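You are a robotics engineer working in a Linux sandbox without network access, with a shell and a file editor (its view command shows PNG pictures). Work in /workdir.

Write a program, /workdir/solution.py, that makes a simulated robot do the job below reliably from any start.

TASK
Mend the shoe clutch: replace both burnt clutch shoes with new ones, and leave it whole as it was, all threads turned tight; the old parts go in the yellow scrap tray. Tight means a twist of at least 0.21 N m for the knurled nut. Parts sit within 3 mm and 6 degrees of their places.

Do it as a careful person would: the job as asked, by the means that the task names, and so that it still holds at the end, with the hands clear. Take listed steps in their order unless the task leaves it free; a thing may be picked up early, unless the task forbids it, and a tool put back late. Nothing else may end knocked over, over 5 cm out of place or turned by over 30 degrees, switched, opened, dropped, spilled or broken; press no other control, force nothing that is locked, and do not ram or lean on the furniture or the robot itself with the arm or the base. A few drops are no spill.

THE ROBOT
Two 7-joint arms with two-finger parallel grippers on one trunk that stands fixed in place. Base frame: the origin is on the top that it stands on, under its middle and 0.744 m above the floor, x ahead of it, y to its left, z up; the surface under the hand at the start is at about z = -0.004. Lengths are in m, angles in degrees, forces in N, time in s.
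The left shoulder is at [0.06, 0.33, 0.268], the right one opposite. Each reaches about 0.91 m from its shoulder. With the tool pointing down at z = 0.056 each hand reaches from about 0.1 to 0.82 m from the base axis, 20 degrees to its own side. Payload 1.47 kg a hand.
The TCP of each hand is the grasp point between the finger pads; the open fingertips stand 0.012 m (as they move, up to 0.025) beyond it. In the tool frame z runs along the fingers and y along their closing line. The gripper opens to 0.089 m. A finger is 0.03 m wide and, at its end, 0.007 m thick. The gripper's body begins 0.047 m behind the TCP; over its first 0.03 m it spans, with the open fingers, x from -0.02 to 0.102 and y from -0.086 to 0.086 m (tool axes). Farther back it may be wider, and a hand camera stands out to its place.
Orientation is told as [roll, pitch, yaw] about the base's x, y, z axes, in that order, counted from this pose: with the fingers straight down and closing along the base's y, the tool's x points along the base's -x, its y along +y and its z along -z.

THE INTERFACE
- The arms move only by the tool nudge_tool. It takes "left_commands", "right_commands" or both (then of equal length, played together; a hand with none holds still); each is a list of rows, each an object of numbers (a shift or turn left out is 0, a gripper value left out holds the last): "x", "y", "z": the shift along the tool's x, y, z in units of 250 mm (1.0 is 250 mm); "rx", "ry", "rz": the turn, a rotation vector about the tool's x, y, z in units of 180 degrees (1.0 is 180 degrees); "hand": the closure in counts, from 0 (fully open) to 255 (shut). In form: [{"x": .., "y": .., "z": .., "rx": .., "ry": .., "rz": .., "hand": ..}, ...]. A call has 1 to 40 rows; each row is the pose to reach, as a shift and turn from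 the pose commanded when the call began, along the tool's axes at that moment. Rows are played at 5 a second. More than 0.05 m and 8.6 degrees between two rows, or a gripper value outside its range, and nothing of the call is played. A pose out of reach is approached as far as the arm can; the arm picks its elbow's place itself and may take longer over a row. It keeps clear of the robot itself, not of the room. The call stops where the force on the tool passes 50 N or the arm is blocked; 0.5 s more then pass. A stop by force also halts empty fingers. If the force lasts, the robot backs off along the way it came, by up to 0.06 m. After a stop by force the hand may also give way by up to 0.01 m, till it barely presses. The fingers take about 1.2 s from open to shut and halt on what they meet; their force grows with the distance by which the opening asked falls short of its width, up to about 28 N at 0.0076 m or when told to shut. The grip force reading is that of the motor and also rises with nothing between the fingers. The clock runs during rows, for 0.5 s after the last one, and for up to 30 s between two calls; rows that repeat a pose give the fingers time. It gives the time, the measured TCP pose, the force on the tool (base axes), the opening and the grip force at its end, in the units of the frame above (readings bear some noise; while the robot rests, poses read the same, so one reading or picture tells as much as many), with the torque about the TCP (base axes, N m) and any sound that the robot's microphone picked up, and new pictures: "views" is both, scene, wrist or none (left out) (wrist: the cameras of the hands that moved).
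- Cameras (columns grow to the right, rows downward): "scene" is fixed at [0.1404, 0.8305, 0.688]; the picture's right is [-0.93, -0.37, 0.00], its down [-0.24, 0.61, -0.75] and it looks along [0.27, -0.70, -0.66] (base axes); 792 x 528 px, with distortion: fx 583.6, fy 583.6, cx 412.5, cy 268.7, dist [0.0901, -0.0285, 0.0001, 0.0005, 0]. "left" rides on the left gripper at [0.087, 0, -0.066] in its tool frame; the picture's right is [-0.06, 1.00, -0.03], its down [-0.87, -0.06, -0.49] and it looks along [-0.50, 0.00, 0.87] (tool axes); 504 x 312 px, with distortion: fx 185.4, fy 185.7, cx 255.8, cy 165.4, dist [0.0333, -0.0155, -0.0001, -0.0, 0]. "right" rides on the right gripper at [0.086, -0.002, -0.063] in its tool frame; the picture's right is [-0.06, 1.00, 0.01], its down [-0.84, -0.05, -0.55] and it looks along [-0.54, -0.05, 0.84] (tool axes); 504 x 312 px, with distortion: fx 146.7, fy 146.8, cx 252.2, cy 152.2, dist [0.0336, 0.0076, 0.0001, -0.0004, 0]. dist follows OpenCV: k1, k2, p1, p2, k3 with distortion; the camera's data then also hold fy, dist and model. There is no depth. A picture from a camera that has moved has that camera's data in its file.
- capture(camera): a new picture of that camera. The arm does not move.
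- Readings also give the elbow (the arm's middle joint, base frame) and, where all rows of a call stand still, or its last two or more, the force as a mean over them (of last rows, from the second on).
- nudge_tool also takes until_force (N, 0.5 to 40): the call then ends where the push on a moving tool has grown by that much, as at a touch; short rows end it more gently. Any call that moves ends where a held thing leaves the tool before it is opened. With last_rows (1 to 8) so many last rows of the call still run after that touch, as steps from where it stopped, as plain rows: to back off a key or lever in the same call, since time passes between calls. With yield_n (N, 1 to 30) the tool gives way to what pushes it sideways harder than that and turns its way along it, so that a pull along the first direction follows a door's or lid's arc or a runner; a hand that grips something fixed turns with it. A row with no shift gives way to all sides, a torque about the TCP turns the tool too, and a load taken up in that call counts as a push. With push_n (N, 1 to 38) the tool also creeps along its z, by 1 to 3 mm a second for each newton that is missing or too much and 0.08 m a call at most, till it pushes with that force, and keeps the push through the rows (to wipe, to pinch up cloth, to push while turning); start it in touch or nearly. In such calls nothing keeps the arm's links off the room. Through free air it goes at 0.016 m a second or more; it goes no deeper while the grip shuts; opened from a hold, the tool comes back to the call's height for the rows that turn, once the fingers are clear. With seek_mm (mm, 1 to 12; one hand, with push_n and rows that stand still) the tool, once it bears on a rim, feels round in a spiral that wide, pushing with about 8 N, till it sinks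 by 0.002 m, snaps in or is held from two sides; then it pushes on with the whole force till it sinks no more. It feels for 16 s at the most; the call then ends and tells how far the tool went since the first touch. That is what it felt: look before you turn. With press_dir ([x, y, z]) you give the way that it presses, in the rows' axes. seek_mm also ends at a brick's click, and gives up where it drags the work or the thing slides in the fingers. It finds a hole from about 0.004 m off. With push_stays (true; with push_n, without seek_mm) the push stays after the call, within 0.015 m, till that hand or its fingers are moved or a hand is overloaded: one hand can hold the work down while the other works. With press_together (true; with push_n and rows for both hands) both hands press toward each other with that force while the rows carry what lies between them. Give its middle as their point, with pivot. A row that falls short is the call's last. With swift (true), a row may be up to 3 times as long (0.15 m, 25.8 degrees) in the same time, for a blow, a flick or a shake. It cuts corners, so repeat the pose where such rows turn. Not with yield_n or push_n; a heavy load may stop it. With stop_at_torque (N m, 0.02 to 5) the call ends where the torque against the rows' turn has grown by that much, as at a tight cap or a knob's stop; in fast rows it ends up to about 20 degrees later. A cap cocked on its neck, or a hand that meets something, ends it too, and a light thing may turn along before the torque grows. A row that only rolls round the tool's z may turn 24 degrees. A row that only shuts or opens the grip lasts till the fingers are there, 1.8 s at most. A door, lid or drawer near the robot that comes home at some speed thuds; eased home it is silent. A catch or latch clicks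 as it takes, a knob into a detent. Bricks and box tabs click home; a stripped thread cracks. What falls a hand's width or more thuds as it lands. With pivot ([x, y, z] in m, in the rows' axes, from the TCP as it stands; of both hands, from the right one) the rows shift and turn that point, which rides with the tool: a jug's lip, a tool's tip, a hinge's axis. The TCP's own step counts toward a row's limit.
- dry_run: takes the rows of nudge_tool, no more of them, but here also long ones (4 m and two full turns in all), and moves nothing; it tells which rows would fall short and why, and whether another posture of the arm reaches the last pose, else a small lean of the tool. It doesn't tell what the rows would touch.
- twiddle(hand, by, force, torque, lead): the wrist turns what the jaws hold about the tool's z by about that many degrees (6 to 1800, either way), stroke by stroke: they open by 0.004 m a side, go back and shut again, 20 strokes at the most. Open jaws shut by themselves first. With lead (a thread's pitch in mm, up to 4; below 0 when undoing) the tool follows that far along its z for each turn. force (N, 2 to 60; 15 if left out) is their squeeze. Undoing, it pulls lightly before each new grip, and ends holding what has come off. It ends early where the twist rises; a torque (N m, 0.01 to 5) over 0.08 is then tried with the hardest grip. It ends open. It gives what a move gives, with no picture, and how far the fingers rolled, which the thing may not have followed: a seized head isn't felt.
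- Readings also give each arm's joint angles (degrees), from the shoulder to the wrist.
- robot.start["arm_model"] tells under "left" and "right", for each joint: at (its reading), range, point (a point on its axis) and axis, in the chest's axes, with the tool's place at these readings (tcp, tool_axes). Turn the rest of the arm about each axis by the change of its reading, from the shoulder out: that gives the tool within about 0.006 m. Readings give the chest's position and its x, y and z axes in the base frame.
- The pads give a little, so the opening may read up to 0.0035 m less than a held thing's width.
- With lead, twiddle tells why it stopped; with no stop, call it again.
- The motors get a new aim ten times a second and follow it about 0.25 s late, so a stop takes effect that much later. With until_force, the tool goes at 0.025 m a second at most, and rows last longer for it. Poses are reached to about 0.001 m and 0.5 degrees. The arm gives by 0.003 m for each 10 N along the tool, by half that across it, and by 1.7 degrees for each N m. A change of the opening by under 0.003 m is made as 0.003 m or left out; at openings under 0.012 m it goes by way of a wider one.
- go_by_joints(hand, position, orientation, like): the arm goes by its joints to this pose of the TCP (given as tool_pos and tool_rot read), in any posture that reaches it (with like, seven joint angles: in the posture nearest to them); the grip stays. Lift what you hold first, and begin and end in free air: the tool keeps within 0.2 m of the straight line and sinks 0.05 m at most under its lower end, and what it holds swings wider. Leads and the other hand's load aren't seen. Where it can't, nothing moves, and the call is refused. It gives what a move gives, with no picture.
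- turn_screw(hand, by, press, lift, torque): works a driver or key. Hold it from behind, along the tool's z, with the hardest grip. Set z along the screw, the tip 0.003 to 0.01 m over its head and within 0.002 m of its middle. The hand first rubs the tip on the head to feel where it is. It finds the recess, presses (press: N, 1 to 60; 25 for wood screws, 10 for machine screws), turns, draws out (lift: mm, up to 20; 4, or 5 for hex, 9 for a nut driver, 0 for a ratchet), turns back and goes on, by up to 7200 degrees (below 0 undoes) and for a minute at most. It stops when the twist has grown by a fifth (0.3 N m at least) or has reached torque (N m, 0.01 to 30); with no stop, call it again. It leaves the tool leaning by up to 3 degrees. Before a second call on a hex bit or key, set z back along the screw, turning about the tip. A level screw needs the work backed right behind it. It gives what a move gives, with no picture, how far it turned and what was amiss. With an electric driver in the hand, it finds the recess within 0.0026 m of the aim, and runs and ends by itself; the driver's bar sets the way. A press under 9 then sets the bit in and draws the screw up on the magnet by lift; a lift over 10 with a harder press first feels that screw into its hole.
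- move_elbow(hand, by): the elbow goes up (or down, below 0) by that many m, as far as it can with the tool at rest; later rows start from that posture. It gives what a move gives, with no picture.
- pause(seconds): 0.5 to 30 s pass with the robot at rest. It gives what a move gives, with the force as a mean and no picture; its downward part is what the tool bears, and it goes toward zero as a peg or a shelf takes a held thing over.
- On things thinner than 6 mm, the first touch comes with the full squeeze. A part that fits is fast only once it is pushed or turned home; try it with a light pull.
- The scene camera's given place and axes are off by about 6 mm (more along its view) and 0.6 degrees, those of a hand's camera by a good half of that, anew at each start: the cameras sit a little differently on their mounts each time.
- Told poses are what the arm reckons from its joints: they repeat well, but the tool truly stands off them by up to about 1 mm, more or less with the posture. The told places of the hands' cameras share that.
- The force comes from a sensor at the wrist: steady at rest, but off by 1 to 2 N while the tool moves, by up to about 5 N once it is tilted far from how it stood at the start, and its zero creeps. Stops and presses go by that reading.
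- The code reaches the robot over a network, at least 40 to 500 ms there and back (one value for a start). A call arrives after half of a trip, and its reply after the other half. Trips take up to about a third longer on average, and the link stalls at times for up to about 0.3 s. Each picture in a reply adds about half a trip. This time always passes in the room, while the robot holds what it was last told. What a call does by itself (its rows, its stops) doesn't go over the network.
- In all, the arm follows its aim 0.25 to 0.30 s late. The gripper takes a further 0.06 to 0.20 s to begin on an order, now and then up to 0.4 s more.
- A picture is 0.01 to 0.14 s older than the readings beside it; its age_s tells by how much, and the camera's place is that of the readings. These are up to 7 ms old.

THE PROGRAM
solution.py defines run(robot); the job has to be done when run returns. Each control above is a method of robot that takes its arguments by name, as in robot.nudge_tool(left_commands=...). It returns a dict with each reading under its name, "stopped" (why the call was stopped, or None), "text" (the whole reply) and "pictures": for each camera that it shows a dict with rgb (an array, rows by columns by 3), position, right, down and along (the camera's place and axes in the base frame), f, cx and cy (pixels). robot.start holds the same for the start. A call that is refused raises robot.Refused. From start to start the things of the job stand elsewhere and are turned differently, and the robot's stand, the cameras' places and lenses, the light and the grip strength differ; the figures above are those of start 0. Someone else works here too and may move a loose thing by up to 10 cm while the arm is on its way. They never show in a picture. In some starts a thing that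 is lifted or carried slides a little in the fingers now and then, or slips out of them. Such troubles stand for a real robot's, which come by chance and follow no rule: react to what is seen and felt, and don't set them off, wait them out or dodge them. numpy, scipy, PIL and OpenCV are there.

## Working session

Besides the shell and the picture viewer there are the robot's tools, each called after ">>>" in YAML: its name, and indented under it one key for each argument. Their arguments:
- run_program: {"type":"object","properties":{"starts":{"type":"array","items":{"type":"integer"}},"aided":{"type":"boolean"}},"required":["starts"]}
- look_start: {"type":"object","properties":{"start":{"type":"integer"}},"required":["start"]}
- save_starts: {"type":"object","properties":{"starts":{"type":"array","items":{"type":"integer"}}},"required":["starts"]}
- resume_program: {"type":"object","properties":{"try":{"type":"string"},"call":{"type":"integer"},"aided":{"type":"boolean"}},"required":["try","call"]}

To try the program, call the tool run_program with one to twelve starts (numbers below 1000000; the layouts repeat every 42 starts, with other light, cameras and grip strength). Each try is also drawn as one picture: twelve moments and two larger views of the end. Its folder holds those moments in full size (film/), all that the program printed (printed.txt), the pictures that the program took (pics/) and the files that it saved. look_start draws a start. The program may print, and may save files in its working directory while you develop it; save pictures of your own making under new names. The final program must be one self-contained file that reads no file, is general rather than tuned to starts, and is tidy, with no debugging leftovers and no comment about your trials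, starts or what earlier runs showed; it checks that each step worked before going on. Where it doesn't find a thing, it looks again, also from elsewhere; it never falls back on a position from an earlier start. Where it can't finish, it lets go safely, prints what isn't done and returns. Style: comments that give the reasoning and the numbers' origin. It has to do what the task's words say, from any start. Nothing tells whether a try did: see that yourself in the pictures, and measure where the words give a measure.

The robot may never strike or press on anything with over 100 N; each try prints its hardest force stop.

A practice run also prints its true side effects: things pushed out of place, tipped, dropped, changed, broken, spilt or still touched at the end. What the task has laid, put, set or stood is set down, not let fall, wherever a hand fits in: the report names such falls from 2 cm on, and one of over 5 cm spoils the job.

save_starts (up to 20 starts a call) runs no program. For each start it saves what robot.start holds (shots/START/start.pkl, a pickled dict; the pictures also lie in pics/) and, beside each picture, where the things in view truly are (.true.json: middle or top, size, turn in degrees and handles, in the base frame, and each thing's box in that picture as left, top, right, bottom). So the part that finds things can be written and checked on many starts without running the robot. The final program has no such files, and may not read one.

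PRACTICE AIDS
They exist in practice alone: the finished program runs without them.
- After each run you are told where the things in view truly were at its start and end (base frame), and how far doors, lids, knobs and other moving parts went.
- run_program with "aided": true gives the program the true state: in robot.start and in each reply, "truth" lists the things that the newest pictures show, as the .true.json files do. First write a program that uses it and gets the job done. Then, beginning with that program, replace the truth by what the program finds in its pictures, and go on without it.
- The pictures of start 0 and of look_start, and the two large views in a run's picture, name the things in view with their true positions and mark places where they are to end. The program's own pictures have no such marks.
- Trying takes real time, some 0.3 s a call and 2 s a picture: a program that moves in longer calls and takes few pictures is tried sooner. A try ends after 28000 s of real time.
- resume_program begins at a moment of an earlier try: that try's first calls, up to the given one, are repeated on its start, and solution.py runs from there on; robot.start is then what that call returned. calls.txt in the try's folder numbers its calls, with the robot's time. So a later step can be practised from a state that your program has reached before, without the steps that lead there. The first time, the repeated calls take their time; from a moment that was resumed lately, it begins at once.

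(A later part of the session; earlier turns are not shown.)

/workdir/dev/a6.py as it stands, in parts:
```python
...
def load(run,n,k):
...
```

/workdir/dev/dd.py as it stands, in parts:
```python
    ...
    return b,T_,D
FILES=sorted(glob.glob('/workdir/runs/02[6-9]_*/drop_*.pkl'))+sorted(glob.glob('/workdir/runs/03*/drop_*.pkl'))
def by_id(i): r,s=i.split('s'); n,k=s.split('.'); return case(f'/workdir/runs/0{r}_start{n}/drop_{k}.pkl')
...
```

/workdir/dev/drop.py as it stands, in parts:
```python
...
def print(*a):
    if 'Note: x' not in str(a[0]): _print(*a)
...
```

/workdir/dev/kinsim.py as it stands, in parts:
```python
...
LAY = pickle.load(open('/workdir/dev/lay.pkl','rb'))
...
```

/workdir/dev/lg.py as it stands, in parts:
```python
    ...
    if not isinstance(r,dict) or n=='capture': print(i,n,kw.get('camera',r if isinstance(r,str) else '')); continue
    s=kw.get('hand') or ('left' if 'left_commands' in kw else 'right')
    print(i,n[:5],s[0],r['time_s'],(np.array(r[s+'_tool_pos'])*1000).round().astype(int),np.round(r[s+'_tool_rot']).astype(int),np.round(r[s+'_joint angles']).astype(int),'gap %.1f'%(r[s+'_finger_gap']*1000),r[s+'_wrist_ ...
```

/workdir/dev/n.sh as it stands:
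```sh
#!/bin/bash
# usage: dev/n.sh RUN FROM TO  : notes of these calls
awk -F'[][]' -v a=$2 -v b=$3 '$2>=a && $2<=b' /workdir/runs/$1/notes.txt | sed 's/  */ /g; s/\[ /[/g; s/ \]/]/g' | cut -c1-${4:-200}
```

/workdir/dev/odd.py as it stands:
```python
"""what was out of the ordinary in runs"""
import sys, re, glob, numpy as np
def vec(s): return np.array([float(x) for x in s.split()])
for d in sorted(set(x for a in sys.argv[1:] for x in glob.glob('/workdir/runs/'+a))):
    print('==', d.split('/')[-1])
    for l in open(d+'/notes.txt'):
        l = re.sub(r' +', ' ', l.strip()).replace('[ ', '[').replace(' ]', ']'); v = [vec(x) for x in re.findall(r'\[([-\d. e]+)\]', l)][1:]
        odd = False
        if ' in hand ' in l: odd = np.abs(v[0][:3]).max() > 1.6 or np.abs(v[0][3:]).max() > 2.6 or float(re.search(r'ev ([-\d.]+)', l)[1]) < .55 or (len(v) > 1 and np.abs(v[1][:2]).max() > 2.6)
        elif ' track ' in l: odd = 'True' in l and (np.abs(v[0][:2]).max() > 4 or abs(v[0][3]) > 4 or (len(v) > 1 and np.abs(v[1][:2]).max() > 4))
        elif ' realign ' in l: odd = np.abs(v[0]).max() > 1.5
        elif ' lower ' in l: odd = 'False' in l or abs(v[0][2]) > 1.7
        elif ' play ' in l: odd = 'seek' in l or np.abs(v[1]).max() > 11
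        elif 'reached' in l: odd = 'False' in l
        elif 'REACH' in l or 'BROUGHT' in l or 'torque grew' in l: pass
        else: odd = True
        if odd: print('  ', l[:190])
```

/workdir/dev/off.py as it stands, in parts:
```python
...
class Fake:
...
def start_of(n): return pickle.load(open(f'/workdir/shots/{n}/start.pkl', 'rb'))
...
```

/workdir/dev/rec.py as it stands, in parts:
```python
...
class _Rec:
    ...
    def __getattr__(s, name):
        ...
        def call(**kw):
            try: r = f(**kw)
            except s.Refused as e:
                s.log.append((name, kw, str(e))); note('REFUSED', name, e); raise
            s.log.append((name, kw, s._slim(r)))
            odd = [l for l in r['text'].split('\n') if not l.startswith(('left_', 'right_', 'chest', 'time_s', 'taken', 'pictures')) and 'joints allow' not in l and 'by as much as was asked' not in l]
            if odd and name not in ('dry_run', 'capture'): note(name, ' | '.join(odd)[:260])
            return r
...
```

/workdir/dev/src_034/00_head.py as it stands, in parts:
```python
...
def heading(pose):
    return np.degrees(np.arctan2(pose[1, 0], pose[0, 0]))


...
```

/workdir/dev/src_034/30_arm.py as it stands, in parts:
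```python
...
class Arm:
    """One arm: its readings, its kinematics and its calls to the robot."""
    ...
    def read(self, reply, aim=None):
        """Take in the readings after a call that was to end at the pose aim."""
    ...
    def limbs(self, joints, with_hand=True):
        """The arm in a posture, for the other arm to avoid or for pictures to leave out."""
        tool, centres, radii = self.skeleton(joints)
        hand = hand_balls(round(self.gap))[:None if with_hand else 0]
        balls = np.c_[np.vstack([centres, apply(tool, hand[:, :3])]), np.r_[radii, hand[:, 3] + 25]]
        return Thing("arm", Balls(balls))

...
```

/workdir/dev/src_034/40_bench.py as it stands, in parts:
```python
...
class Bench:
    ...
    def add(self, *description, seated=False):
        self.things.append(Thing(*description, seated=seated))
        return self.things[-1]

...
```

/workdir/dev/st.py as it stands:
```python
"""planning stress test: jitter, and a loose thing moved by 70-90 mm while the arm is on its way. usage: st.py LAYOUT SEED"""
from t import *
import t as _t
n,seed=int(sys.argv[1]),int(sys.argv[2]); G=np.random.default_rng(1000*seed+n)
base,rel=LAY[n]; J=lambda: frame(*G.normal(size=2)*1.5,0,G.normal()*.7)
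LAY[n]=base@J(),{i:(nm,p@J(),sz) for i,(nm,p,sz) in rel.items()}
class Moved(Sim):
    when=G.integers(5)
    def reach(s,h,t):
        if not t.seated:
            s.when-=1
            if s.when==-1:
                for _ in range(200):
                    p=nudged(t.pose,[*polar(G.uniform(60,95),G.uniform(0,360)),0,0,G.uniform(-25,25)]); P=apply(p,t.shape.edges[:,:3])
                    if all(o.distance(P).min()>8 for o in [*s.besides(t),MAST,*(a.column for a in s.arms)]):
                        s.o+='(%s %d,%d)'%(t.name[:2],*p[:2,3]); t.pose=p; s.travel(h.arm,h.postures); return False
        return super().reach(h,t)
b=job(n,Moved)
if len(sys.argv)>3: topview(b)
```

```bash
cd /workdir; cat dev/ends.py | head -30; python3 dev/ends.py '034_*'; python3 dev/odd.py '034_*' | cut -c1-170; wc -l dev/st0.txt; grep -E '!!|TIMEOUT|Error' dev/st0.txt
```

```text
"""true end state of aided runs"""
import pickle,glob,sys
def w(a,p): return (a+p/2)%p-p/2
out=[]
for d in sorted(x for a in sys.argv[1:] for x in glob.glob('/workdir/runs/'+a)):
    try: L=pickle.load(open(d+'/log.pkl','rb'))
    except Exception: continue
    if 'nut took' not in open(d+'/printed.txt').read(): continue
    Y=[];before=None
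    for n,kw,r in L:
        if 'stop_at_torque' in kw and before is None and Y: before=Y[-1]
        for t in (isinstance(r,dict) and r.get('truth') or []):
            if t['name']=='clutch drum' and 'centre' in t: Y.append(t['yaw'])
    if Y: out.append((round(w(before-Y[0],60)),round(w(Y[-1]-before,60))))
print(len(out),sorted(o[0] for o in out),sorted(o[1] for o in out),sep='\n')
12
[-1, -1, 0, 0, 0, 0, 0, 0, 0, 0, 1, 1]
[0, 0, 0, 0, 0, 0, 0, 0, 0, 0, 0, 0]
== 034_start1039
   [127] t=302.5 in hand drum [-0.36 -0.21 -1.76 0.07 -0.07 -0.11] ev 0.78 gap 32.00 | true-est [-0.67 0.1 -0.36] yaw -0.3 tilt 0
   [280] t=654.6 in hand drum [0.11 -0.45 2.42 0.48 2.59 -0.61] ev 0.75 gap 32.00 | true-est [-0.41 -0.41 -4.95] yaw 0.2 tilt 3
   [396] t=922.8 cpu 82 s
== 034_start1049
   [321] t=672.0 cpu 32 s
== 034_start1050
   [168] t=404.7 lower burnt shoe True [1.06 0.71 -2.32 0.05 0.21 0.11] | true-est [-0.91 0.1 3.26] yaw -0.0 tilt 2
   [185] t=438.2 lower burnt shoe True [0.67 0.27 -2.37 -0.08 0.1 0.16] | true-est [0.55 -0.06 3.22] yaw 0.3 tilt 1
   [203] t=471.8 reached False new shoe left cost 48.77 [191. -0.37 -5.37]
   [215] t=519.1 realign right [-0.25 -1.64 -0.02] -0.16 -> [233.78 150.81 -5.94]
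   [377] t=898.9 cpu 56 s
== 034_start1051
   [94] t=204.6 in hand nut [-0.17 0.08 -0.37 -0.06 -1.21 -0.02] ev 0.47 gap 29.60 | true-est [0.23 0.31 -1.05] yaw 0.1 tilt 0
   [196] t=401.9 reached False new shoe left cost 49.77 [118.47 22.74 -4.55]
   [330] t=724.8 cpu 54 s
== 034_start1052
   [184] t=432.9 nudge_tool stopped in row 14 (left hand): the held thing left the tool; the commanded pose is now the measured one
   [206] t=508.7 track burnt shoe True [0. -2.01 -0.3 -7.68] ev 0.69 | true-est [0.62 -0.8 -3.76] yaw 0.9 tilt 90
   [231] t=578.9 in hand burnt shoe [1.34 -0.15 0.66 0.12 -4.67 0.28] ev 0.85 gap 77.30 | true-est [0.12 0.31 1.31] yaw 0.2 tilt 3
   [329] t=795.2 in hand nut [-0.17 0.07 -0.08 -0.02 1.52 0.01] ev 0.54 gap 29.60 | true-est [-0.98 0.16 0.44] yaw 0.1 tilt 0
   [429] t=1036.6 cpu 85 s
== 034_start1053
   [141] t=302.6 in hand side plate [0.14 -0.28 1.83 0.09 -0.67 -2.29] ev 0.75 gap 34.10 | true-est [-0.76 -0.01 -1.1] yaw -0.4 tilt 1
   [179] t=379.1 in hand burnt shoe [-0.65 0.26 -0.95 0.18 0.55 -0.34] ev 0.73 gap 77.20 | true-est [1.58 -2.62 0.69] yaw -0.1 tilt 0
   [232] t=491.1 in hand side plate [0.27 -0.14 2.22 0.56 0.91 -4.36] ev 0.81 gap 33.50 | true-est [-0.82 -0.28 -0.62] yaw 0.0 tilt 1
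   [265] t=556.4 in hand nut [-0.13 -0.2 -0.6 0.19 2.24 -0.12] ev 0.54 gap 29.50 | true-est [-0.23 -0.81 -0.2] yaw 0.5 tilt 0
   [345] t=732.3 cpu 34 s
== 034_start1054
   [106] t=274.6 nudge_tool right hand out of reach, approached as far as the arm can: row 3 (row 3: the arm would meet the other arm; short by 0.007 m and 0.0 degrees)
   [417] t=1014.1 cpu 43 s
== 034_start1055
   [226] t=588.6 in hand side plate [1.05 0.17 2.8 -0.13 0.22 -2.43] ev 0.77 gap 34.00 | true-est [-1.12 -1. -1.74] yaw 0.6 tilt 0
   [343] t=901.4 cpu 33 s
== 034_start1056
   [104] t=234.2 lower nut True [0.27 0.02 2.23 -0.02 -0.21 -0.24] | true-est [0.62 0.83 -1.98] yaw 0.2 tilt 0
   [115] t=256.7 nudge_tool stopped in row 16 (left hand): the held thing left the tool; the commanded pose is now the measured one
   [190] t=398.4 in hand burnt shoe [0.23 0.03 1.01 0.07 -4.56 -0.07] ev 0.84 gap 77.20 | true-est [0.31 -0.07 0.92] yaw -0.3 tilt 10
   [194] t=405.1 lower burnt shoe True [0.77 0.13 -2. 0.14 0. 0.04] | true-est [-0.06 0.05 1.75] yaw -1.1 tilt 4
   [209] t=433.6 lower burnt shoe True [0.74 0.1 -2.51 0.04 0.05 -0.17] | true-est [-0.08 -1.51 2.26] yaw 0.1 tilt 3
   [223] t=458.2 realign right [1.58 0.11 -0.01] 0.24 -> [260.18 118.48 -3.33]
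   [383] t=784.3 cpu 40 s
== 034_start1057
   [1] t=1.0 nudge_tool head pan, tilt: [39.9, 68.8]
   [3] t=2.4 nudge_tool head pan, tilt: [39.9, 68.8]
   [6] t=9.8 go_by_joints head pan, tilt: [39.9, 68.8]
   [8] t=15.4 go_by_joints head pan, tilt: [39.9, 68.8]
   [10] t=20.3 go_by_joints head pan, tilt: [39.9, 68.8]
   [11] t=23.5 go_by_joints head pan, tilt: [39.9, 68.8]
   [13] t=25.4 go_by_joints head pan, tilt: [39.9, 68.8]
   [14] t=26.3 go_by_joints head pan, tilt: [39.9, 68.8]
   [15] t=29.8 go_by_joints head pan, tilt: [39.9, 68.8]
   [17] t=33.6 go_by_joints head pan, tilt: [39.9, 68.8]
   [18] t=34.4 go_by_joints head pan, tilt: [39.9, 68.8]
   [19] t=37.8 go_by_joints head pan, tilt: [39.9, 68.8]
   [21] t=38.9 go_by_joints head pan, tilt: [39.9, 68.8]
   [22] t=42.3 go_by_joints head pan, tilt: [39.9, 68.8]
   [23] t=44.4 go_by_joints head pan, tilt: [39.9, 68.8]
   [25] t=52.7 go_by_joints head pan, tilt: [39.9, 68.8]
   [26] t=54.5 go_by_joints head pan, tilt: [39.9, 68.8]
   [27] t=56.6 go_by_joints head pan, tilt: [39.9, 68.8]
   [29] t=58.9 go_by_joints head pan, tilt: [39.9, 68.8]
   [30] t=59.8 go_by_joints head pan, tilt: [39.9, 68.8]
   [31] t=63.3 go_by_joints head pan, tilt: [39.9, 68.8]
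   [33] t=64.3 go_by_joints head pan, tilt: [39.9, 68.8]
   [34] t=67.8 go_by_joints head pan, tilt: [39.9, 68.8]
   [35] t=70.3 go_by_joints head pan, tilt: [39.9, 68.8]
   [37] t=72.9 go_by_joints head pan, tilt: [39.9, 68.8]
   [38] t=74.2 go_by_joints head pan, tilt: [39.9, 68.8]
   [39] t=78.0 go_by_joints head pan, tilt: [39.9, 68.8]
   [41] t=82.4 nudge_tool head pan, tilt: [39.9, 68.8]
   [42] t=86.2 go_by_joints head pan, tilt: [39.9, 68.8]
   [43] t=87.1 go_by_joints head pan, tilt: [39.9, 68.8]
   [44] t=89.8 go_by_joints head pan, tilt: [39.9, 68.8]
   [46] t=91.1 nudge_tool head pan, tilt: [39.9, 68.8]
   [47] t=93.5 nudge_tool head pan, tilt: [39.9, 68.8]
   [48] t=95.4 nudge_tool head pan, tilt: [39.9, 68.8]
   [49] t=98.4 nudge_tool head pan, tilt: [39.9, 68.8]
   [50] t=100.9 nudge_tool head pan, tilt: [39.9, 68.8]
   [51] t=103.9 nudge_tool head pan, tilt: [39.9, 68.8]
   [52] t=105.8 nudge_tool head pan, tilt: [39.9, 68.8]
   [53] t=106.8 nudge_tool head pan, tilt: [39.9, 68.8]
   [54] t=109.8 nudge_tool head pan, tilt: [39.9, 68.8]
   [55] t=111.9 nudge_tool head pan, tilt: [39.9, 68.8]
   [56] t=114.9 nudge_tool head pan, tilt: [39.9, 68.8]
   [57] t=116.6 nudge_tool head pan, tilt: [39.9, 68.8]
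   [58] t=119.6 nudge_tool head pan, tilt: [39.9, 68.8]
   [59] t=121.7 nudge_tool head pan, tilt: [39.9, 68.8]
   [60] t=124.7 nudge_tool head pan, tilt: [39.9, 68.8]
   [61] t=126.5 nudge_tool head pan, tilt: [39.9, 68.8]
   [62] t=129.6 nudge_tool head pan, tilt: [39.9, 68.8]
   [63] t=131.6 nudge_tool head pan, tilt: [39.9, 68.8]
   [64] t=134.7 nudge_tool head pan, tilt: [39.9, 68.8]
   [65] t=136.5 nudge_tool head pan, tilt: [39.9, 68.8]
   [66] t=139.6 nudge_tool head pan, tilt: [39.9, 68.8]
   [67] t=141.4 nudge_tool head pan, tilt: [39.9, 68.8]
   [68] t=144.5 nudge_tool head pan, tilt: [39.9, 68.8]
   [69] t=146.3 nudge_tool head pan, tilt: [39.9, 68.8]
   [70] t=149.3 nudge_tool head pan, tilt: [39.9, 68.8]
   [71] t=151.4 nudge_tool head pan, tilt: [39.9, 68.8]
   [72] t=154.4 nudge_tool head pan, tilt: [39.9, 68.8]
   [73] t=156.3 nudge_tool head pan, tilt: [39.9, 68.8]
   [74] t=159.3 nudge_tool head pan, tilt: [39.9, 68.8]
   [75] t=161.4 nudge_tool head pan, tilt: [39.9, 68.8]
   [76] t=164.5 nudge_tool head pan, tilt: [39.9, 68.8]
   [77] t=166.3 nudge_tool head pan, tilt: [39.9, 68.8]
   [78] t=169.4 nudge_tool head pan, tilt: [39.9, 68.8]
   [79] t=171.2 nudge_tool head pan, tilt: [39.9, 68.8]
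   [80] t=174.2 nudge_tool head pan, tilt: [39.9, 68.8]
   [81] t=176.1 nudge_tool head pan, tilt: [39.9, 68.8]
   [82] t=179.1 nudge_tool head pan, tilt: [39.9, 68.8]
   [83] t=181.2 nudge_tool head pan, tilt: [39.9, 68.8]
   [84] t=184.2 nudge_tool head pan, tilt: [39.9, 68.8]
   [85] t=186.1 nudge_tool head pan, tilt: [39.9, 68.8]
   [86] t=189.1 nudge_tool head pan, tilt: [39.9, 68.8]
   [87] t=191.2 nudge_tool head pan, tilt: [39.9, 68.8]
   [88] t=194.2 nudge_tool head pan, tilt: [39.9, 68.8]
   [89] t=196.1 nudge_tool head pan, tilt: [39.9, 68.8]
   [90] t=199.2 nudge_tool head pan, tilt: [39.9, 68.8]
   [91] t=201.2 nudge_tool head pan, tilt: [39.9, 68.8]
   [92] t=204.2 nudge_tool head pan, tilt: [39.9, 68.8]
   [93] t=206.1 nudge_tool head pan, tilt: [39.9, 68.8]
   [94] t=209.1 nudge_tool head pan, tilt: [39.9, 68.8]
   [95] t=211.0 nudge_tool head pan, tilt: [39.9, 68.8]
   [96] t=214.0 nudge_tool head pan, tilt: [39.9, 68.8]
   [97] t=215.9 nudge_tool head pan, tilt: [39.9, 68.8]
   [98] t=218.9 nudge_tool head pan, tilt: [39.9, 68.8]
   [99] t=220.0 nudge_tool head pan, tilt: [39.9, 68.8]
   [100] t=221.6 nudge_tool head pan, tilt: [39.9, 68.8]
   [101] t=224.2 go_by_joints head pan, tilt: [39.9, 68.8]
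   [102] t=226.7 go_by_joints head pan, tilt: [39.9, 68.8]
   [103] t=228.4 go_by_joints head pan, tilt: [39.9, 68.8]
   [105] t=229.6 nudge_tool head pan, tilt: [39.9, 68.8]
   [106] t=234.0 nudge_tool head pan, tilt: [39.9, 68.8]
   [107] t=235.7 nudge_tool head pan, tilt: [39.9, 68.8]
   [108] t=238.9 nudge_tool head pan, tilt: [39.9, 68.8]
   [110] t=241.7 go_by_joints head pan, tilt: [39.9, 68.8]
   [111] t=243.0 go_by_joints head pan, tilt: [39.9, 68.8]
   [112] t=245.4 go_by_joints head pan, tilt: [39.9, 68.8]
   [113] t=247.1 go_by_joints head pan, tilt: [39.9, 68.8]
   [114] t=250.2 go_by_joints head pan, tilt: [39.9, 68.8]
   [116] t=251.4 nudge_tool head pan, tilt: [39.9, 68.8]
   [117] t=256.7 nudge_tool head pan, tilt: [39.9, 68.8]
   [118] t=258.7 nudge_tool head pan, tilt: [39.9, 68.8]
   [119] t=262.6 nudge_tool head pan, tilt: [39.9, 68.8]
   [120] t=264.6 go_by_joints head pan, tilt: [39.9, 68.8]
   [121] t=267.1 go_by_joints head pan, tilt: [39.9, 68.8]
   [122] t=268.9 go_by_joints head pan, tilt: [39.9, 68.8]
   [124] t=270.3 nudge_tool head pan, tilt: [39.9, 68.8]
   [125] t=274.9 nudge_tool head pan, tilt: [39.9, 68.8]
   [126] t=276.5 nudge_tool head pan, tilt: [39.9, 68.8]
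   [127] t=279.8 nudge_tool head pan, tilt: [39.9, 68.8]
   [129] t=282.0 go_by_joints head pan, tilt: [39.9, 68.8]
   [131] t=286.0 go_by_joints head pan, tilt: [39.9, 68.8]
   [133] t=290.3 go_by_joints head pan, tilt: [39.9, 68.8]
   [134] t=292.8 go_by_joints head pan, tilt: [39.9, 68.8]
   [135] t=296.7 go_by_joints head pan, tilt: [39.9, 68.8]
   [137] t=298.1 nudge_tool head pan, tilt: [39.9, 68.8]
   [138] t=301.7 nudge_tool head pan, tilt: [39.9, 68.8]
   [139] t=303.6 nudge_tool head pan, tilt: [39.9, 68.8]
   [140] t=306.6 nudge_tool head pan, tilt: [39.9, 68.8]
   [141] t=307.9 go_by_joints head pan, tilt: [39.9, 68.8]
   [142] t=309.3 go_by_joints head pan, tilt: [39.9, 68.8]
   [143] t=310.2 go_by_joints head pan, tilt: [39.9, 68.8]
   [145] t=311.6 nudge_tool head pan, tilt: [39.9, 68.8]
   [146] t=316.2 nudge_tool head pan, tilt: [39.9, 68.8]
   [147] t=317.8 nudge_tool head pan, tilt: [39.9, 68.8]
   [148] t=321.2 nudge_tool head pan, tilt: [39.9, 68.8]
   [150] t=323.7 go_by_joints head pan, tilt: [39.9, 68.8]
   [152] t=329.2 go_by_joints head pan, tilt: [39.9, 68.8]
   [154] t=332.6 go_by_joints head pan, tilt: [39.9, 68.8]
   [155] t=335.7 go_by_joints head pan, tilt: [39.9, 68.8]
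   [156] t=338.3 go_by_joints head pan, tilt: [39.9, 68.8]
   [158] t=339.6 nudge_tool head pan, tilt: [39.9, 68.8]
   [159] t=344.1 nudge_tool head pan, tilt: [39.9, 68.8]
   [160] t=346.6 nudge_tool head pan, tilt: [39.9, 68.8]
   [161] t=350.5 nudge_tool head pan, tilt: [39.9, 68.8]
   [162] t=351.4 go_by_joints head pan, tilt: [39.9, 68.8]
   [163] t=353.5 go_by_joints head pan, tilt: [39.9, 68.8]
   [165] t=354.9 nudge_tool head pan, tilt: [39.9, 68.8]
   [166] t=359.1 nudge_tool head pan, tilt: [39.9, 68.8]
   [167] t=360.9 nudge_tool head pan, tilt: [39.9, 68.8]
   [168] t=364.0 nudge_tool head pan, tilt: [39.9, 68.8]
   [170] t=365.5 go_by_joints head pan, tilt: [39.9, 68.8]
   [171] t=369.6 go_by_joints head pan, tilt: [39.9, 68.8]
   [173] t=370.9 nudge_tool head pan, tilt: [39.9, 68.8]
   [174] t=375.4 nudge_tool head pan, tilt: [39.9, 68.8]
   [175] t=377.4 nudge_tool head pan, tilt: [39.9, 68.8]
   [176] t=382.0 nudge_tool head pan, tilt: [39.9, 68.8]
   [177] t=382.9 go_by_joints head pan, tilt: [39.9, 68.8]
   [178] t=387.1 go_by_joints head pan, tilt: [39.9, 68.8]
   [180] t=388.6 nudge_tool head pan, tilt: [39.9, 68.8]
   [181] t=392.9 nudge_tool head pan, tilt: [39.9, 68.8]
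   [182] t=394.3 nudge_tool head pan, tilt: [39.9, 68.8]
   [183] t=397.4 nudge_tool head pan, tilt: [39.9, 68.8]
   [185] t=399.7 nudge_tool head pan, tilt: [39.9, 68.8]
   [186] t=401.7 go_by_joints head pan, tilt: [39.9, 68.8]
   [187] t=402.8 go_by_joints head pan, tilt: [39.9, 68.8]
   [189] t=404.1 nudge_tool head pan, tilt: [39.9, 68.8]
   [190] t=407.9 nudge_tool head pan, tilt: [39.9, 68.8]
   [191] t=409.5 nudge_tool head pan, tilt: [39.9, 68.8]
   [192] t=412.8 nudge_tool head pan, tilt: [39.9, 68.8]
   [193] t=415.4 go_by_joints head pan, tilt: [39.9, 68.8]
   [195] t=416.9 nudge_tool head pan, tilt: [39.9, 68.8]
   [196] t=424.2 nudge_tool head pan, tilt: [39.9, 68.8]
   [197] t=425.6 nudge_tool head pan, tilt: [39.9, 68.8]
   [198] t=429.4 nudge_tool head pan, tilt: [39.9, 68.8]
   [200] t=432.1 go_by_joints head pan, tilt: [39.9, 68.8]
   [201] t=434.5 go_by_joints head pan, tilt: [39.9, 68.8]
   [202] t=436.0 go_by_joints head pan, tilt: [39.9, 68.8]
   [204] t=437.2 nudge_tool head pan, tilt: [39.9, 68.8]
   [205] t=441.1 nudge_tool head pan, tilt: [39.9, 68.8]
   [206] t=442.7 nudge_tool head pan, tilt: [39.9, 68.8]
   [207] t=446.0 nudge_tool head pan, tilt: [39.9, 68.8]
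   [208] t=447.0 go_by_joints head pan, tilt: [39.9, 68.8]
   [209] t=448.2 go_by_joints head pan, tilt: [39.9, 68.8]
   [210] t=449.8 go_by_joints head pan, tilt: [39.9, 68.8]
   [212] t=451.2 nudge_tool head pan, tilt: [39.9, 68.8]
   [213] t=458.4 nudge_tool head pan, tilt: [39.9, 68.8]
   [214] t=460.3 nudge_tool head pan, tilt: [39.9, 68.8]
   [215] t=464.1 nudge_tool head pan, tilt: [39.9, 68.8]
   [217] t=466.3 nudge_tool head pan, tilt: [39.9, 68.8]
   [218] t=467.3 go_by_joints head pan, tilt: [39.9, 68.8]
   [219] t=469.8 go_by_joints head pan, tilt: [39.9, 68.8]
   [220] t=472.5 go_by_joints head pan, tilt: [39.9, 68.8]
   [221] t=474.8 go_by_joints head pan, tilt: [39.9, 68.8]
   [222] t=476.4 go_by_joints head pan, tilt: [39.9, 68.8]
   [224] t=477.8 nudge_tool head pan, tilt: [39.9, 68.8]
   [225] t=481.6 nudge_tool head pan, tilt: [39.9, 68.8]
   [226] t=483.5 nudge_tool head pan, tilt: [39.9, 68.8]
   [227] t=486.7 nudge_tool head pan, tilt: [39.9, 68.8]
   [228] t=488.0 go_by_joints head pan, tilt: [39.9, 68.8]
   [229] t=489.8 go_by_joints head pan, tilt: [39.9, 68.8]
   [231] t=492.1 nudge_tool head pan, tilt: [39.9, 68.8]
   [232] t=498.7 nudge_tool head pan, tilt: [39.9, 68.8]
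   [233] t=500.4 nudge_tool head pan, tilt: [39.9, 68.8]
   [234] t=503.4 nudge_tool head pan, tilt: [39.9, 68.8]
   [236] t=506.3 go_by_joints head pan, tilt: [39.9, 68.8]
   [237] t=508.8 go_by_joints head pan, tilt: [39.9, 68.8]
   [238] t=510.4 go_by_joints head pan, tilt: [39.9, 68.8]
   [239] t=512.3 go_by_joints head pan, tilt: [39.9, 68.8]
   [241] t=513.6 nudge_tool head pan, tilt: [39.9, 68.8]
   [242] t=517.5 nudge_tool head pan, tilt: [39.9, 68.8]
   [243] t=519.3 nudge_tool head pan, tilt: [39.9, 68.8]
   [244] t=522.6 nudge_tool head pan, tilt: [39.9, 68.8]
   [245] t=524.1 go_by_joints head pan, tilt: [39.9, 68.8]
   [246] t=525.5 go_by_joints head pan, tilt: [39.9, 68.8]
   [248] t=527.0 nudge_tool head pan, tilt: [39.9, 68.8]
   [249] t=534.4 nudge_tool head pan, tilt: [39.9, 68.8]
   [250] t=536.0 nudge_tool head pan, tilt: [39.9, 68.8]
   [251] t=539.8 nudge_tool head pan, tilt: [39.9, 68.8]
   [253] t=542.1 go_by_joints head pan, tilt: [39.9, 68.8]
   [255] t=543.3 nudge_tool head pan, tilt: [39.9, 68.8]
   [256] t=547.2 nudge_tool head pan, tilt: [39.9, 68.8]
   [257] t=549.0 nudge_tool head pan, tilt: [39.9, 68.8]
   [258] t=552.2 nudge_tool head pan, tilt: [39.9, 68.8]
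   [259] t=553.9 go_by_joints head pan, tilt: [39.9, 68.8]
   [260] t=555.9 go_by_joints head pan, tilt: [39.9, 68.8]
   [262] t=558.0 nudge_tool head pan, tilt: [39.9, 68.8]
   [264] t=559.3 nudge_tool head pan, tilt: [39.9, 68.8]
   [265] t=563.1 nudge_tool head pan, tilt: [39.9, 68.8]
   [266] t=564.7 nudge_tool head pan, tilt: [39.9, 68.8]
   [267] t=566.4 nudge_tool head pan, tilt: [39.9, 68.8]
   [269] t=570.2 go_by_joints head pan, tilt: [39.9, 68.8]
   [271] t=571.5 nudge_tool head pan, tilt: [39.9, 68.8]
   [272] t=573.7 nudge_tool head pan, tilt: [39.9, 68.8]
   [273] t=575.5 nudge_tool head pan, tilt: [39.9, 68.8]
   [274] t=579.4 nudge_tool head pan, tilt: [39.9, 68.8]
   [275] t=581.0 nudge_tool head pan, tilt: [39.9, 68.8]
   [276] t=584.1 nudge_tool head pan, tilt: [39.9, 68.8]
   [277] t=585.9 nudge_tool head pan, tilt: [39.9, 68.8]
   [278] t=589.3 nudge_tool head pan, tilt: [39.9, 68.8]
   [279] t=591.0 nudge_tool head pan, tilt: [39.9, 68.8]
   [280] t=594.0 nudge_tool head pan, tilt: [39.9, 68.8]
   [281] t=595.9 nudge_tool head pan, tilt: [39.9, 68.8]
   [282] t=599.3 nudge_tool head pan, tilt: [39.9, 68.8]
   [283] t=601.0 nudge_tool head pan, tilt: [39.9, 68.8]
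   [284] t=604.1 nudge_tool head pan, tilt: [39.9, 68.8]
   [285] t=605.8 nudge_tool head pan, tilt: [39.9, 68.8]
   [286] t=609.2 nudge_tool head pan, tilt: [39.9, 68.8]
   [287] t=610.9 nudge_tool head pan, tilt: [39.9, 68.8]
   [288] t=613.9 nudge_tool head pan, tilt: [39.9, 68.8]
   [289] t=615.8 nudge_tool head pan, tilt: [39.9, 68.8]
   [290] t=618.8 nudge_tool head pan, tilt: [39.9, 68.8]
   [291] t=620.5 nudge_tool head pan, tilt: [39.9, 68.8]
   [292] t=623.5 nudge_tool head pan, tilt: [39.9, 68.8]
   [293] t=625.4 nudge_tool head pan, tilt: [39.9, 68.8]
   [294] t=629.6 nudge_tool head pan, tilt: [39.9, 68.8]
   [295] t=631.3 nudge_tool head pan, tilt: [39.9, 68.8]
   [296] t=634.3 nudge_tool head pan, tilt: [39.9, 68.8]
   [297] t=636.1 nudge_tool head pan, tilt: [39.9, 68.8]
   [298] t=640.4 nudge_tool head pan, tilt: [39.9, 68.8]
   [299] t=642.0 nudge_tool head pan, tilt: [39.9, 68.8]
   [300] t=645.1 nudge_tool head pan, tilt: [39.9, 68.8]
   [301] t=646.9 nudge_tool head pan, tilt: [39.9, 68.8]
   [302] t=650.4 nudge_tool head pan, tilt: [39.9, 68.8]
   [303] t=652.4 nudge_tool head pan, tilt: [39.9, 68.8]
   [304] t=655.5 nudge_tool head pan, tilt: [39.9, 68.8]
   [305] t=657.1 nudge_tool head pan, tilt: [39.9, 68.8]
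   [306] t=660.2 nudge_tool head pan, tilt: [39.9, 68.8]
   [307] t=661.8 nudge_tool head pan, tilt: [39.9, 68.8]
   [308] t=664.8 nudge_tool head pan, tilt: [39.9, 68.8]
   [309] t=666.7 nudge_tool head pan, tilt: [39.9, 68.8]
   [310] t=670.1 nudge_tool head pan, tilt: [39.9, 68.8]
   [311] t=671.6 nudge_tool head pan, tilt: [39.9, 68.8]
   [312] t=674.6 nudge_tool head pan, tilt: [39.9, 68.8]
   [313] t=676.5 nudge_tool head pan, tilt: [39.9, 68.8]
   [314] t=679.9 nudge_tool head pan, tilt: [39.9, 68.8]
   [315] t=681.5 nudge_tool head pan, tilt: [39.9, 68.8]
   [316] t=684.6 nudge_tool head pan, tilt: [39.9, 68.8]
   [317] t=686.4 nudge_tool head pan, tilt: [39.9, 68.8]
   [318] t=697.1 nudge_tool head pan, tilt: [39.9, 68.8]
   [319] t=698.7 nudge_tool head pan, tilt: [39.9, 68.8]
   [320] t=701.7 nudge_tool head pan, tilt: [39.9, 68.8]
   [321] t=703.6 nudge_tool head pan, tilt: [39.9, 68.8]
   [323] t=708.8 nudge_tool head pan, tilt: [39.9, 68.8]
   [324] t=711.0 nudge_tool head pan, tilt: [39.9, 68.8]
   [325] t=712.9 nudge_tool head pan, tilt: [39.9, 68.8]
   [326] t=714.5 nudge_tool head pan, tilt: [39.9, 68.8]
   [327] t=716.2 nudge_tool head pan, tilt: [39.9, 68.8]
   [328] t=717.8 nudge_tool head pan, tilt: [39.9, 68.8]
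   [329] t=719.5 nudge_tool head pan, tilt: [39.9, 68.8]
   [330] t=721.1 nudge_tool head pan, tilt: [39.9, 68.8]
   [331] t=722.7 nudge_tool head pan, tilt: [39.9, 68.8]
   [332] t=724.4 nudge_tool head pan, tilt: [39.9, 68.8]
   [333] t=726.2 nudge_tool head pan, tilt: [39.9, 68.8]
   [335] t=729.6 go_by_joints head pan, tilt: [39.9, 68.8]
   [336] t=732.0 go_by_joints head pan, tilt: [39.9, 68.8]
   [337] t=733.5 go_by_joints head pan, tilt: [39.9, 68.8]
   [339] t=735.4 go_by_joints head pan, tilt: [39.9, 68.8]
   [340] t=739.8 go_by_joints head pan, tilt: [39.9, 68.8]
   [342] t=741.4 nudge_tool head pan, tilt: [39.9, 68.8]
   [343] t=743.1 nudge_tool head pan, tilt: [39.9, 68.8]
   [343] t=743.1 cpu 31 s
== 034_start1058
   [194] t=435.2 in hand new shoe [-0.57 0.01 1.73 0.17 0.75 0.61] ev 0.80 gap 77.20 | true-est [0.02 0.77 -1.79] yaw 0.4 tilt 1
   [244] t=548.6 REFUSED go_by_joints it found no way there; nothing moved
   [246] t=550.4 REFUSED go_by_joints it found no way there; nothing moved
   [248] t=551.8 REFUSED go_by_joints it found no way there; nothing moved
   [250] t=553.9 REFUSED go_by_joints it found no way there; nothing moved
   [252] t=555.2 REFUSED go_by_joints it found no way there; nothing moved
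   [253] t=555.2 REFUSED go_by_joints it found no way there; nothing moved
   [253] t=555.2 reached False side plate right cost 50.52 [218.2 355.38 -1.51]
   [257] t=561.5 REFUSED go_by_joints it found no way there; nothing moved
   [259] t=563.3 REFUSED go_by_joints it found no way there; nothing moved
   [260] t=563.3 REFUSED go_by_joints it found no way there; nothing moved
   [262] t=565.1 REFUSED go_by_joints it found no way there; nothing moved
   [264] t=566.5 REFUSED go_by_joints it found no way there; nothing moved
   [265] t=566.5 REFUSED go_by_joints it found no way there; nothing moved
   [265] t=566.5 reached False side plate right cost 49.30 [218.2 355.38 -1.51]
   [269] t=573.8 REFUSED go_by_joints it found no way there; nothing moved
   [271] t=575.8 REFUSED go_by_joints it found no way there; nothing moved
   [273] t=577.3 REFUSED go_by_joints it found no way there; nothing moved
   [275] t=578.6 REFUSED go_by_joints it found no way there; nothing moved
   [277] t=580.7 REFUSED go_by_joints it found no way there; nothing moved
   [278] t=580.7 REFUSED go_by_joints it found no way there; nothing moved
   [278] t=580.7 reached False side plate right cost 49.53 [218.2 355.38 -1.51]
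   [282] t=587.3 REFUSED go_by_joints it found no way there; nothing moved
   [284] t=588.6 REFUSED go_by_joints it found no way there; nothing moved
   [286] t=590.3 REFUSED go_by_joints it found no way there; nothing moved
   [288] t=592.0 REFUSED go_by_joints it found no way there; nothing moved
   [290] t=594.2 REFUSED go_by_joints it found no way there; nothing moved
   [292] t=595.5 REFUSED go_by_joints it found no way there; nothing moved
   [292] t=595.5 reached False side plate right cost 50.06 [218.2 355.38 -1.51]
   [304] t=626.3 REFUSED go_by_joints it found no way there; nothing moved
   [436] t=941.7 cpu 47 s
== 034_start1059
   [189] t=387.1 lower burnt shoe True [0.64 0.54 -2.54 0.06 0.17 -0.13] | true-est [0.07 -0.59 3.25] yaw 0.5 tilt 0
   [266] t=546.3 nudge_tool stopped in row 5 (right hand): the held thing left the tool; the commanded pose is now the measured one
   [371] t=778.6 cpu 36 s
74 dev/st0.txt
68  !!find the parts: the tray is out of reach | 0 calls 0 deg 0s high []
```

```bash
cd /workdir && sed -i "s/'taken', 'pictures'))/'taken', 'pictures', 'head pan'))/" dev/rec.py && sed -i "s/or 'torque grew' in l: pass/or 'torque grew' in l or re.search(r'(tool|joints) head pan[^|]*$', l) or ' cpu ' in l: pass/" dev/odd.py; grep -l "head pan" runs/0[23]*/notes.txt; dev/n.sh 034_start1058 238 308 150 | grep -v REFUSED | head -50; cd dev; python3 - <<'E'
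from off import *
L=pickle.load(open('/workdir/runs/034_start1058/log.pkl','rb')); F=Fake(L[0][2]); A={s:Arm(F,s) for s in('left','right')}
for i,(n,kw,r) in enumerate(L):
    if isinstance(r,dict) and 'left_tool_pos' in r: [a.read(r) for a in A.values()]
    if n=='go_by_joints' and (241<i<256 or 292<i<310):
        a=A[kw['hand']]; o=A['left' if kw['hand']=='right' else 'right']; q=np.array(kw['like']); B=a.limbs(q).shape; O=o.limbs(o.joints).shape
        D=cdist(B.centres,O.centres)-B.radii[:,None]-O.radii; D[15:]+=25; k=np.unravel_index(D.argmin(),D.shape)
        print(i,kw['hand'],'REF' if isinstance(r,str) else 'ok ',(np.array(kw['position'])*1000).round(),q.round(),'gap %.0f'%D.min(),int(k[0]),int(k[1]),'other',o.joints.round()[:4])
E
```

```text
runs/034_start1057/notes.txt
[238] t=536.8 play right 3 [0. 0. 0. 0. 0. 0.] 46 {} -> z 130.00 gap 46.80 F [-0.3 0.3 -0.4] T 0.00 j7 -126.50 
[253] t=555.2 reached False side plate right cost 50.52 [218.2 355.38 -1.51]
[253] t=555.2 REACH side plate right cost 49.30 [218.2 355.38 -1.51]
[265] t=566.5 reached False side plate right cost 49.30 [218.2 355.38 -1.51]
[265] t=566.5 REACH side plate right cost 49.53 [218.2 355.38 -1.51]
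[278] t=580.7 reached False side plate right cost 49.53 [218.2 355.38 -1.51]
[278] t=580.7 REACH side plate right cost 50.06 [218.2 355.38 -1.51]
[292] t=595.5 reached False side plate right cost 50.06 [218.2 355.38 -1.51]
[292] t=595.5 REACH side plate right cost 90.21 [218.2 355.38 -1.51]
[297] t=606.2 track side plate True [0.17 -0.48 0. 0.05] ev 0.89 | true-est [-0.53 0.24 -0.49] yaw -0.4 tilt 0
[298] t=607.8 play right 2 [-0.5 -0.1 -0. -0. 0. -0.05] None {} -> z 89.10 gap 46.80 F [-0.2 0.1 -0.1] T 0.00 j7 -155.50 
[299] t=611.8 play right 16 [-0. 0. 61.32 0. -0. -0.] None {'until_force': 5} -> z 27.80 gap 46.80 F [-0.4 0.1 0.] T 0.00 j7 -154.80 
[300] t=613.7 play right 3 [0. 0. 0. 0. 0. 0.] 24 {} -> z 28.00 gap 34.00 F [-0.2 0. 0.1] T -0.01 j7 -154.80 
[300] t=613.7 reached True side plate right cost 90.21 [218.53 355.75 -1.51]
[301] t=617.1 play right 13 [-0.64 0.27 -61.32 0.1 -0.3 0.04] None {'until_force': 12} -> z 90.00 gap 34.00 F [-0.4 0.2 -1.9] T 0.01 j7 -155.50 
[307] t=634.7 in hand side plate [0.34 0.43 0.98 -0.48 0.59 -0.23] ev 0.79 gap 34.00 | true-est [-0.94 0.29 -0.26] yaw 0.1 tilt 0
[307] t=634.7 realign right [-0.1 -0.06 0.03] -0.05 -> [257.67 198.89 -1.62]
[308] t=636.5 play right 2 [-0.24 -0.34 -0.99 0.48 -0.59 0.28] None {} -> z 140.40 gap 34.00 F [-0.4 0.4 -1.9] T -0.01 j7 155.60 
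[308] t=636.5 BROUGHT [257.67 198.89 52.38] 134.89 tilt 0.00
242 left ok  [524. 454. 400.] [-15.   2.  -0.  86.  -0.  92.   0.] gap 400 0 0 other [ 15. -29.   0. 116.]
243 right ok  [462.  61. 347.] [ 44.  17.   0.  76.  -1.  86. -29.] gap 181 33 27 other [-14.   2.  -1.  86.]
244 right REF [218. 355.  89.] [ 76.  59.   1.  50.  -1.  71. -58.] gap 19 12 1 other [-14.   2.  -1.  86.]
245 right ok  [324. 298. 209.] [ 68.  45.  -1.  55.  -2.  78. -48.] gap 94 39 9 other [-14.   2.  -1.  86.]
246 right REF [218. 355.  89.] [ 76.  59.   1.  50.  -1.  71. -58.] gap 19 12 1 other [-14.   2.  -1.  86.]
247 right ok  [276. 305. 125.] [ 71.  52.   0.  56.  -2.  76. -52.] gap 67 12 1 other [-14.   2.  -1.  86.]
248 right REF [218. 355.  89.] [ 76.  59.   1.  50.  -1.  71. -58.] gap 19 12 1 other [-14.   2.  -1.  86.]
249 right ok  [250. 327. 112.] [ 72.  56.   3.  52.  -2.  76. -54.] gap 48 12 1 other [-14.   2.  -1.  86.]
250 right REF [218. 355.  89.] [ 76.  59.   1.  50.  -1.  71. -58.] gap 19 12 1 other [-14.   2.  -1.  86.]
251 right ok  [242. 326. 105.] [ 71.  56.   6.  52.  -4.  76. -54.] gap 46 12 1 other [-14.   2.  -1.  86.]
252 right REF [218. 355.  89.] [ 76.  59.   1.  50.  -1.  71. -58.] gap 19 12 1 other [-14.   2.  -1.  86.]
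253 right REF [222. 355.  90.] [ 76.  59.   1.  50.  -1.  71. -58.] gap 22 12 1 other [-14.   2.  -1.  86.]
254 right ok  [ 369. -247.  400.] [ 15. -29.  -0. 115.   0.  93.   0.] gap 400 0 0 other [-14.   2.  -1.  86.]
255 left ok  [524. 454. 400.] [-15.   2.  -0.  86.  -0.  92.   0.] gap 400 0 0 other [ 14. -28.   0. 115.]
293 right ok  [ 369. -247.  400.] [ 15. -29.  -0. 115.   0.  93.   0.] gap 400 0 0 other [-14.   2.  -1.  86.]
294 left ok  [524. 454. 400.] [-15.   2.  -0.  86.  -0.  92.   0.] gap 401 0 0 other [ 15. -28.   0. 115.]
295 right ok  [ 422. -159.  491.] [ 26. -14.  -1.  90.  -0.  96. -39.] gap 407 0 0 other [-14.   2.  -1.  86.]
296 right ok  [218. 355.  89.] [  67.   61.   22.   49.  -20.   73. -156.] gap 27 14 1 other [-14.   2.  -1.  86.]
302 left ok  [460. 330. 400.] [  0. -14.   0. 103.  -0.  91.   0.] gap 50 0 33 other [67. 61. 23. 49.]
303 right ok  [286. 399. 226.] [  65.   57.   16.   37.   -7.   70. -116.] gap 30 39 35 other [  0. -13.  -0. 103.]
304 right REF [258. 199. 139.] [114.  35. -54. 100.  32.  62. 154.] gap 93 31 0 other [  0. -13.  -0. 103.]
305 right ok  [248. 259. 135.] [101.  40. -38.  84.  21.  64.  93.] gap 62 12 1 other [  0. -13.  -0. 103.]
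306 right ok  [258. 199. 139.] [114.  35. -54. 100.  32.  62. 154.] gap 93 31 0 other [  0. -13.  -0. 103.]
```

```bash
cd /workdir/dev; cat > e20.py <<'E'
from off import *
rows=[]
for d in sorted(glob.glob('/workdir/runs/02[89]_*')+glob.glob('/workdir/runs/03*')):
    if not os.path.exists(d+'/log.pkl'): continue
    L=pickle.load(open(d+'/log.pkl','rb')); F=Fake(L[0][2]); A={s:Arm(F,s) for s in('left','right')}; seen=set()
    for i,(n,kw,r) in enumerate(L):
        if isinstance(r,dict) and 'left_tool_pos' in r: [a.read(r) for a in A.values()]
        meet=isinstance(r,dict) and 'meet the other arm' in r.get('text','')
        if n=='go_by_joints' or meet:
            side=kw['hand'] if 'hand' in kw else 'left' if 'left_commands' in kw else 'right'
            a=A[side]; o=A['left' if side=='right' else 'right']; ref=isinstance(r,str); q=np.array(kw['like']) if ref else a.joints
            key=(ref,*q.round(),*o.joints.round())
            if key in seen: continue
            seen.add(key)
            B=a.limbs(q).shape; O=o.limbs(o.joints).shape
            D=cdist(B.centres,O.centres)-B.radii[:,None]-O.radii; k=np.unravel_index(D.argmin(),D.shape)
            if D.min()<45: rows.append((round(D.min()),'MEET' if meet else 'REF' if ref else 'ok',int(k[0]),int(k[1]),d.split('/')[-1].replace('_start',':')))
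by={}
for g,kind,i,j,d in sorted(rows): by.setdefault((max(i,j),min(i,j)),[]).append(str(g)+('' if kind=='ok' else kind+'('+d+')'))
for k,v in sorted(by.items()): print(k,' '.join(v[:45]))
E
python3 e20.py; grep -E '!!|TIMEOUT|Error' st0.txt; wc -l st0.txt
```

```text
(12, 0) 1REF(031:2) 2REF(031:2) 2REF(031:2) 3REF(031:2) 11 15 16 16 20 23 31 32 35 36
(12, 1) 18REF(034:1058) 19REF(034:1058) 19REF(034:1058) 19REF(034:1058) 19REF(034:1058) 22REF(034:1058) 35
(13, 5) 35 39
(14, 0) 7 24
(14, 1) 18
(15, 13) -24REF(028:10) 0 16
(18, 0) 21 29
(27, 0) -7 -6 10 11 19 20 23 24 25 25 42 43 43 44
(28, 0) -11 20 24 31 31
(28, 1) 25
(28, 10) 34
(28, 27) 5 26 26 43
(29, 0) 27 33
(31, 0) -24 -20 -19 -15 -15 -14 -9 0 1 2 3 4 5 6 10 10 11 12 12 13 13 13 14 15 15 21 23 24 24 24 24 24 25 25 26 26 27 27 27 28 28 28 29 30 31
(32, 0) -28 -28 -27 -22 -14 -14 -13 -13 -13 -12 -11 -11 -10 -10 -10 -9 -9 -8 -8 -6 -5 -5 -5 -4 -3 -2 -2 -2 -2 -1 0 0 0 0 0 0 1 1 1 1 2 3 3 3 3
(32, 2) 43
(32, 27) 9
(33, 0) -26MEET(029:31) -24REF(029:4) -22MEET(028:4) -13 -10 -9 -8 -6 -5 -4 -4 -2 0 1 2 2 2 2 2 3 5 5 5 6 6 6 7 7 7 8 8 9 9 9 9 10 10 10 10 11 12 12 13 14 14
(33, 1) -1 2 5 6 6 7 7 7 15 17 23 24 24 31 33 34 34 42 43
(33, 2) 6 25 32 35 38
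(33, 3) 27 28 39 40
(33, 15) 43
(33, 27) -5 37 43 43
(33, 28) 7 29
(33, 32) 13
(34, 0) -30MEET(028:33) -28MEET(029:33) -26MEET(029:4) -24MEET(034:1054) -23MEET(033:1041) -10 -10 -9 -7 -3 -2 -1 7 10 10 21 38
(35, 0) -23 -23 -20 -19 -17 -17 -16 -15 -13 -12 -12 -11 -11 -8 -7 -6 -6 -6 -5 -4 -4 -3 -3 -1 -1 0 0 1 1 2 3 4 4 5 6 6 6 7 7 7 8 9 9 10 10
(35, 1) 37
(35, 2) 32
(35, 3) 9
(35, 33) 20 21 30 31 32 34
(36, 0) -13 -8 -6 -6 -4 1 4 6 15 23 25 29 36
(37, 0) -14 -13 -13 -13 -6 -3 -2 -2 0 0 0 0 1 1 1 1 1 1 2 2 3 3 5 5 5 5 9 9 12 12 13 14 15 15 15 16 17 17 17 17 17 18 18 19 20
(37, 2) 31
(37, 3) 22 37 39
(37, 8) 8
(37, 27) -9 21 25 36 41
(38, 0) 13
(38, 1) -6 -4 -1 3 10 12 12 13 13 16 27 29
(38, 2) 27 33 33 33 36 38 39 39 40 44
(38, 5) 12 16
(38, 27) 2 21 21 22 28 31
(39, 0) -4 4 4 5 18REF(031:3) 18 23 24 29 29 29 29 30 33 35 37 37 39REF(031:2) 40
(39, 1) 4 8 8 9 12 13 16 17 17 17 18 18 21 29 30 30 31 31 31 33 33 34 35 36 38 40 40 42 42 45
(39, 2) 9 16 17 18 18 19 19 20 21 22 22 23 23 24 24 24 24 24 24 24 24 25 25 25 25 25 26 26 26 26 26 26 27 27 27 29 30 30 31 31 31 31 31 32 32
(39, 3) 3 5 7 21 23 23 23 24 33 34 35 36 37 37 38 39 43
(39, 5) 4 21
(39, 6) 39
(39, 10) 9 37
(39, 12) 8 33
(39, 15) -1 8 19 35 36 40 41 41
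(39, 21) 33 37
(39, 27) -5 15 33 37 37
(39, 35) 4 9 11 12 16 23 25 31 33 35
(39, 39) 22
68  !!find the parts: the tray is out of reach | 0 calls 0 deg 0s high []
114 TIMEOUT
75 st0.txt
```

```bash
cd /workdir/dev; cat > e21.py <<'E'
from kinsim import *
rows=[]
for n,(b,rel) in LAY.items():
    sh=Arm(Fake(start_of(n)),'left').shoulder
    t=[b@p for nm,p,_ in rel.values() if 'tray' in nm][0]
    rows.append((round(norm(t[:2,3]-sh[:2])),n,round(norm(b[:2,3]-sh[:2])),t[:2,3].round(),round(heading(t)),b[:2,3].round()))
for r in sorted(rows,key=lambda r:-r[0])[:9]: print(*r)
print([r for r in rows if r[1] in (114,30,72,156,26,38)])
E
python3 e21.py; sed 's/ calls.*deg//' st0.txt | awk '{print $1":"$(NF-2)}' | tr '\n' ' '; pgrep -fa st.py
```

```text
1690 68 1417 [    2. -1359.] 118 [  -35. -1084.]
959 80 674 [ 269. 1266.] -85 [269. 971.]
447 1 276 [506. 355.] -135 [280. 164.]
447 43 276 [506. 355.] -135 [280. 164.]
446 20 290 [506. 324.] -163 [283. 144.]
446 62 291 [506. 324.] -163 [283. 144.]
443 28 252 [490. 437.] -140 [281. 209.]
443 70 252 [490. 437.] -140 [281. 209.]
443 112 252 [490. 437.] -140 [281. 209.]
[(168, 26, 247, array([196., 429.]), -62, array([233., 154.])), (413, 30, 264, array([472., 357.]), -142, array([249., 145.])), (413, 72, 264, array([472., 357.]), -142, array([249., 145.])), (413, 114, 265, array([472., 357.]), -142, array([249., 145.])), (413, 156, 264, array([472., 357.]), -142, array([249., 145.])), (201, 38, 278, array([242., 415.]), -85, array([242., 120.]))]
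0:6s 42:7s 84:7s 1:7s 43:6s 2:15s 44:35s 3:45s 45:38s 4:29s 46:16s 88:17s 130:10s 5:8s 47:13s 6:8s 48:7s 7:8s 49:7s 8:16s 50:10s 92:16s 9:8s 51:8s 93:12s 10:20s 52:14s 11:11s 53:12s 12:9s 54:8s 13:19s 55:25s 97:16s 14:8s 56:27s 15:9s 57:13s 16:7s 17:22s 59:21s 101:23s 18:9s 60:8s 19:14s 61:8s 20:6s 62:7s 21:9s 63:9s 22:18s 64:10s 23:9s 65:8s 107:10s 149:7s 191:7s 24:12s 66:8s 25:11s 67:11s 26:14s 68:0s 27:13s 69:43s 111:19s 28:10s 70:10s 112:10s 154:11s 29:8s 71:9s 30:38s 72:42s 114:114 TIMEOUT 12954 xargs -P 1 -I{} sh -c timeout 300 python3 st.py {} 0 || echo {} TIMEOUT
13595 sh -c timeout 300 python3 st.py 156 0 || echo 156 TIMEOUT
13596 timeout 300 python3 st.py 156 0
```

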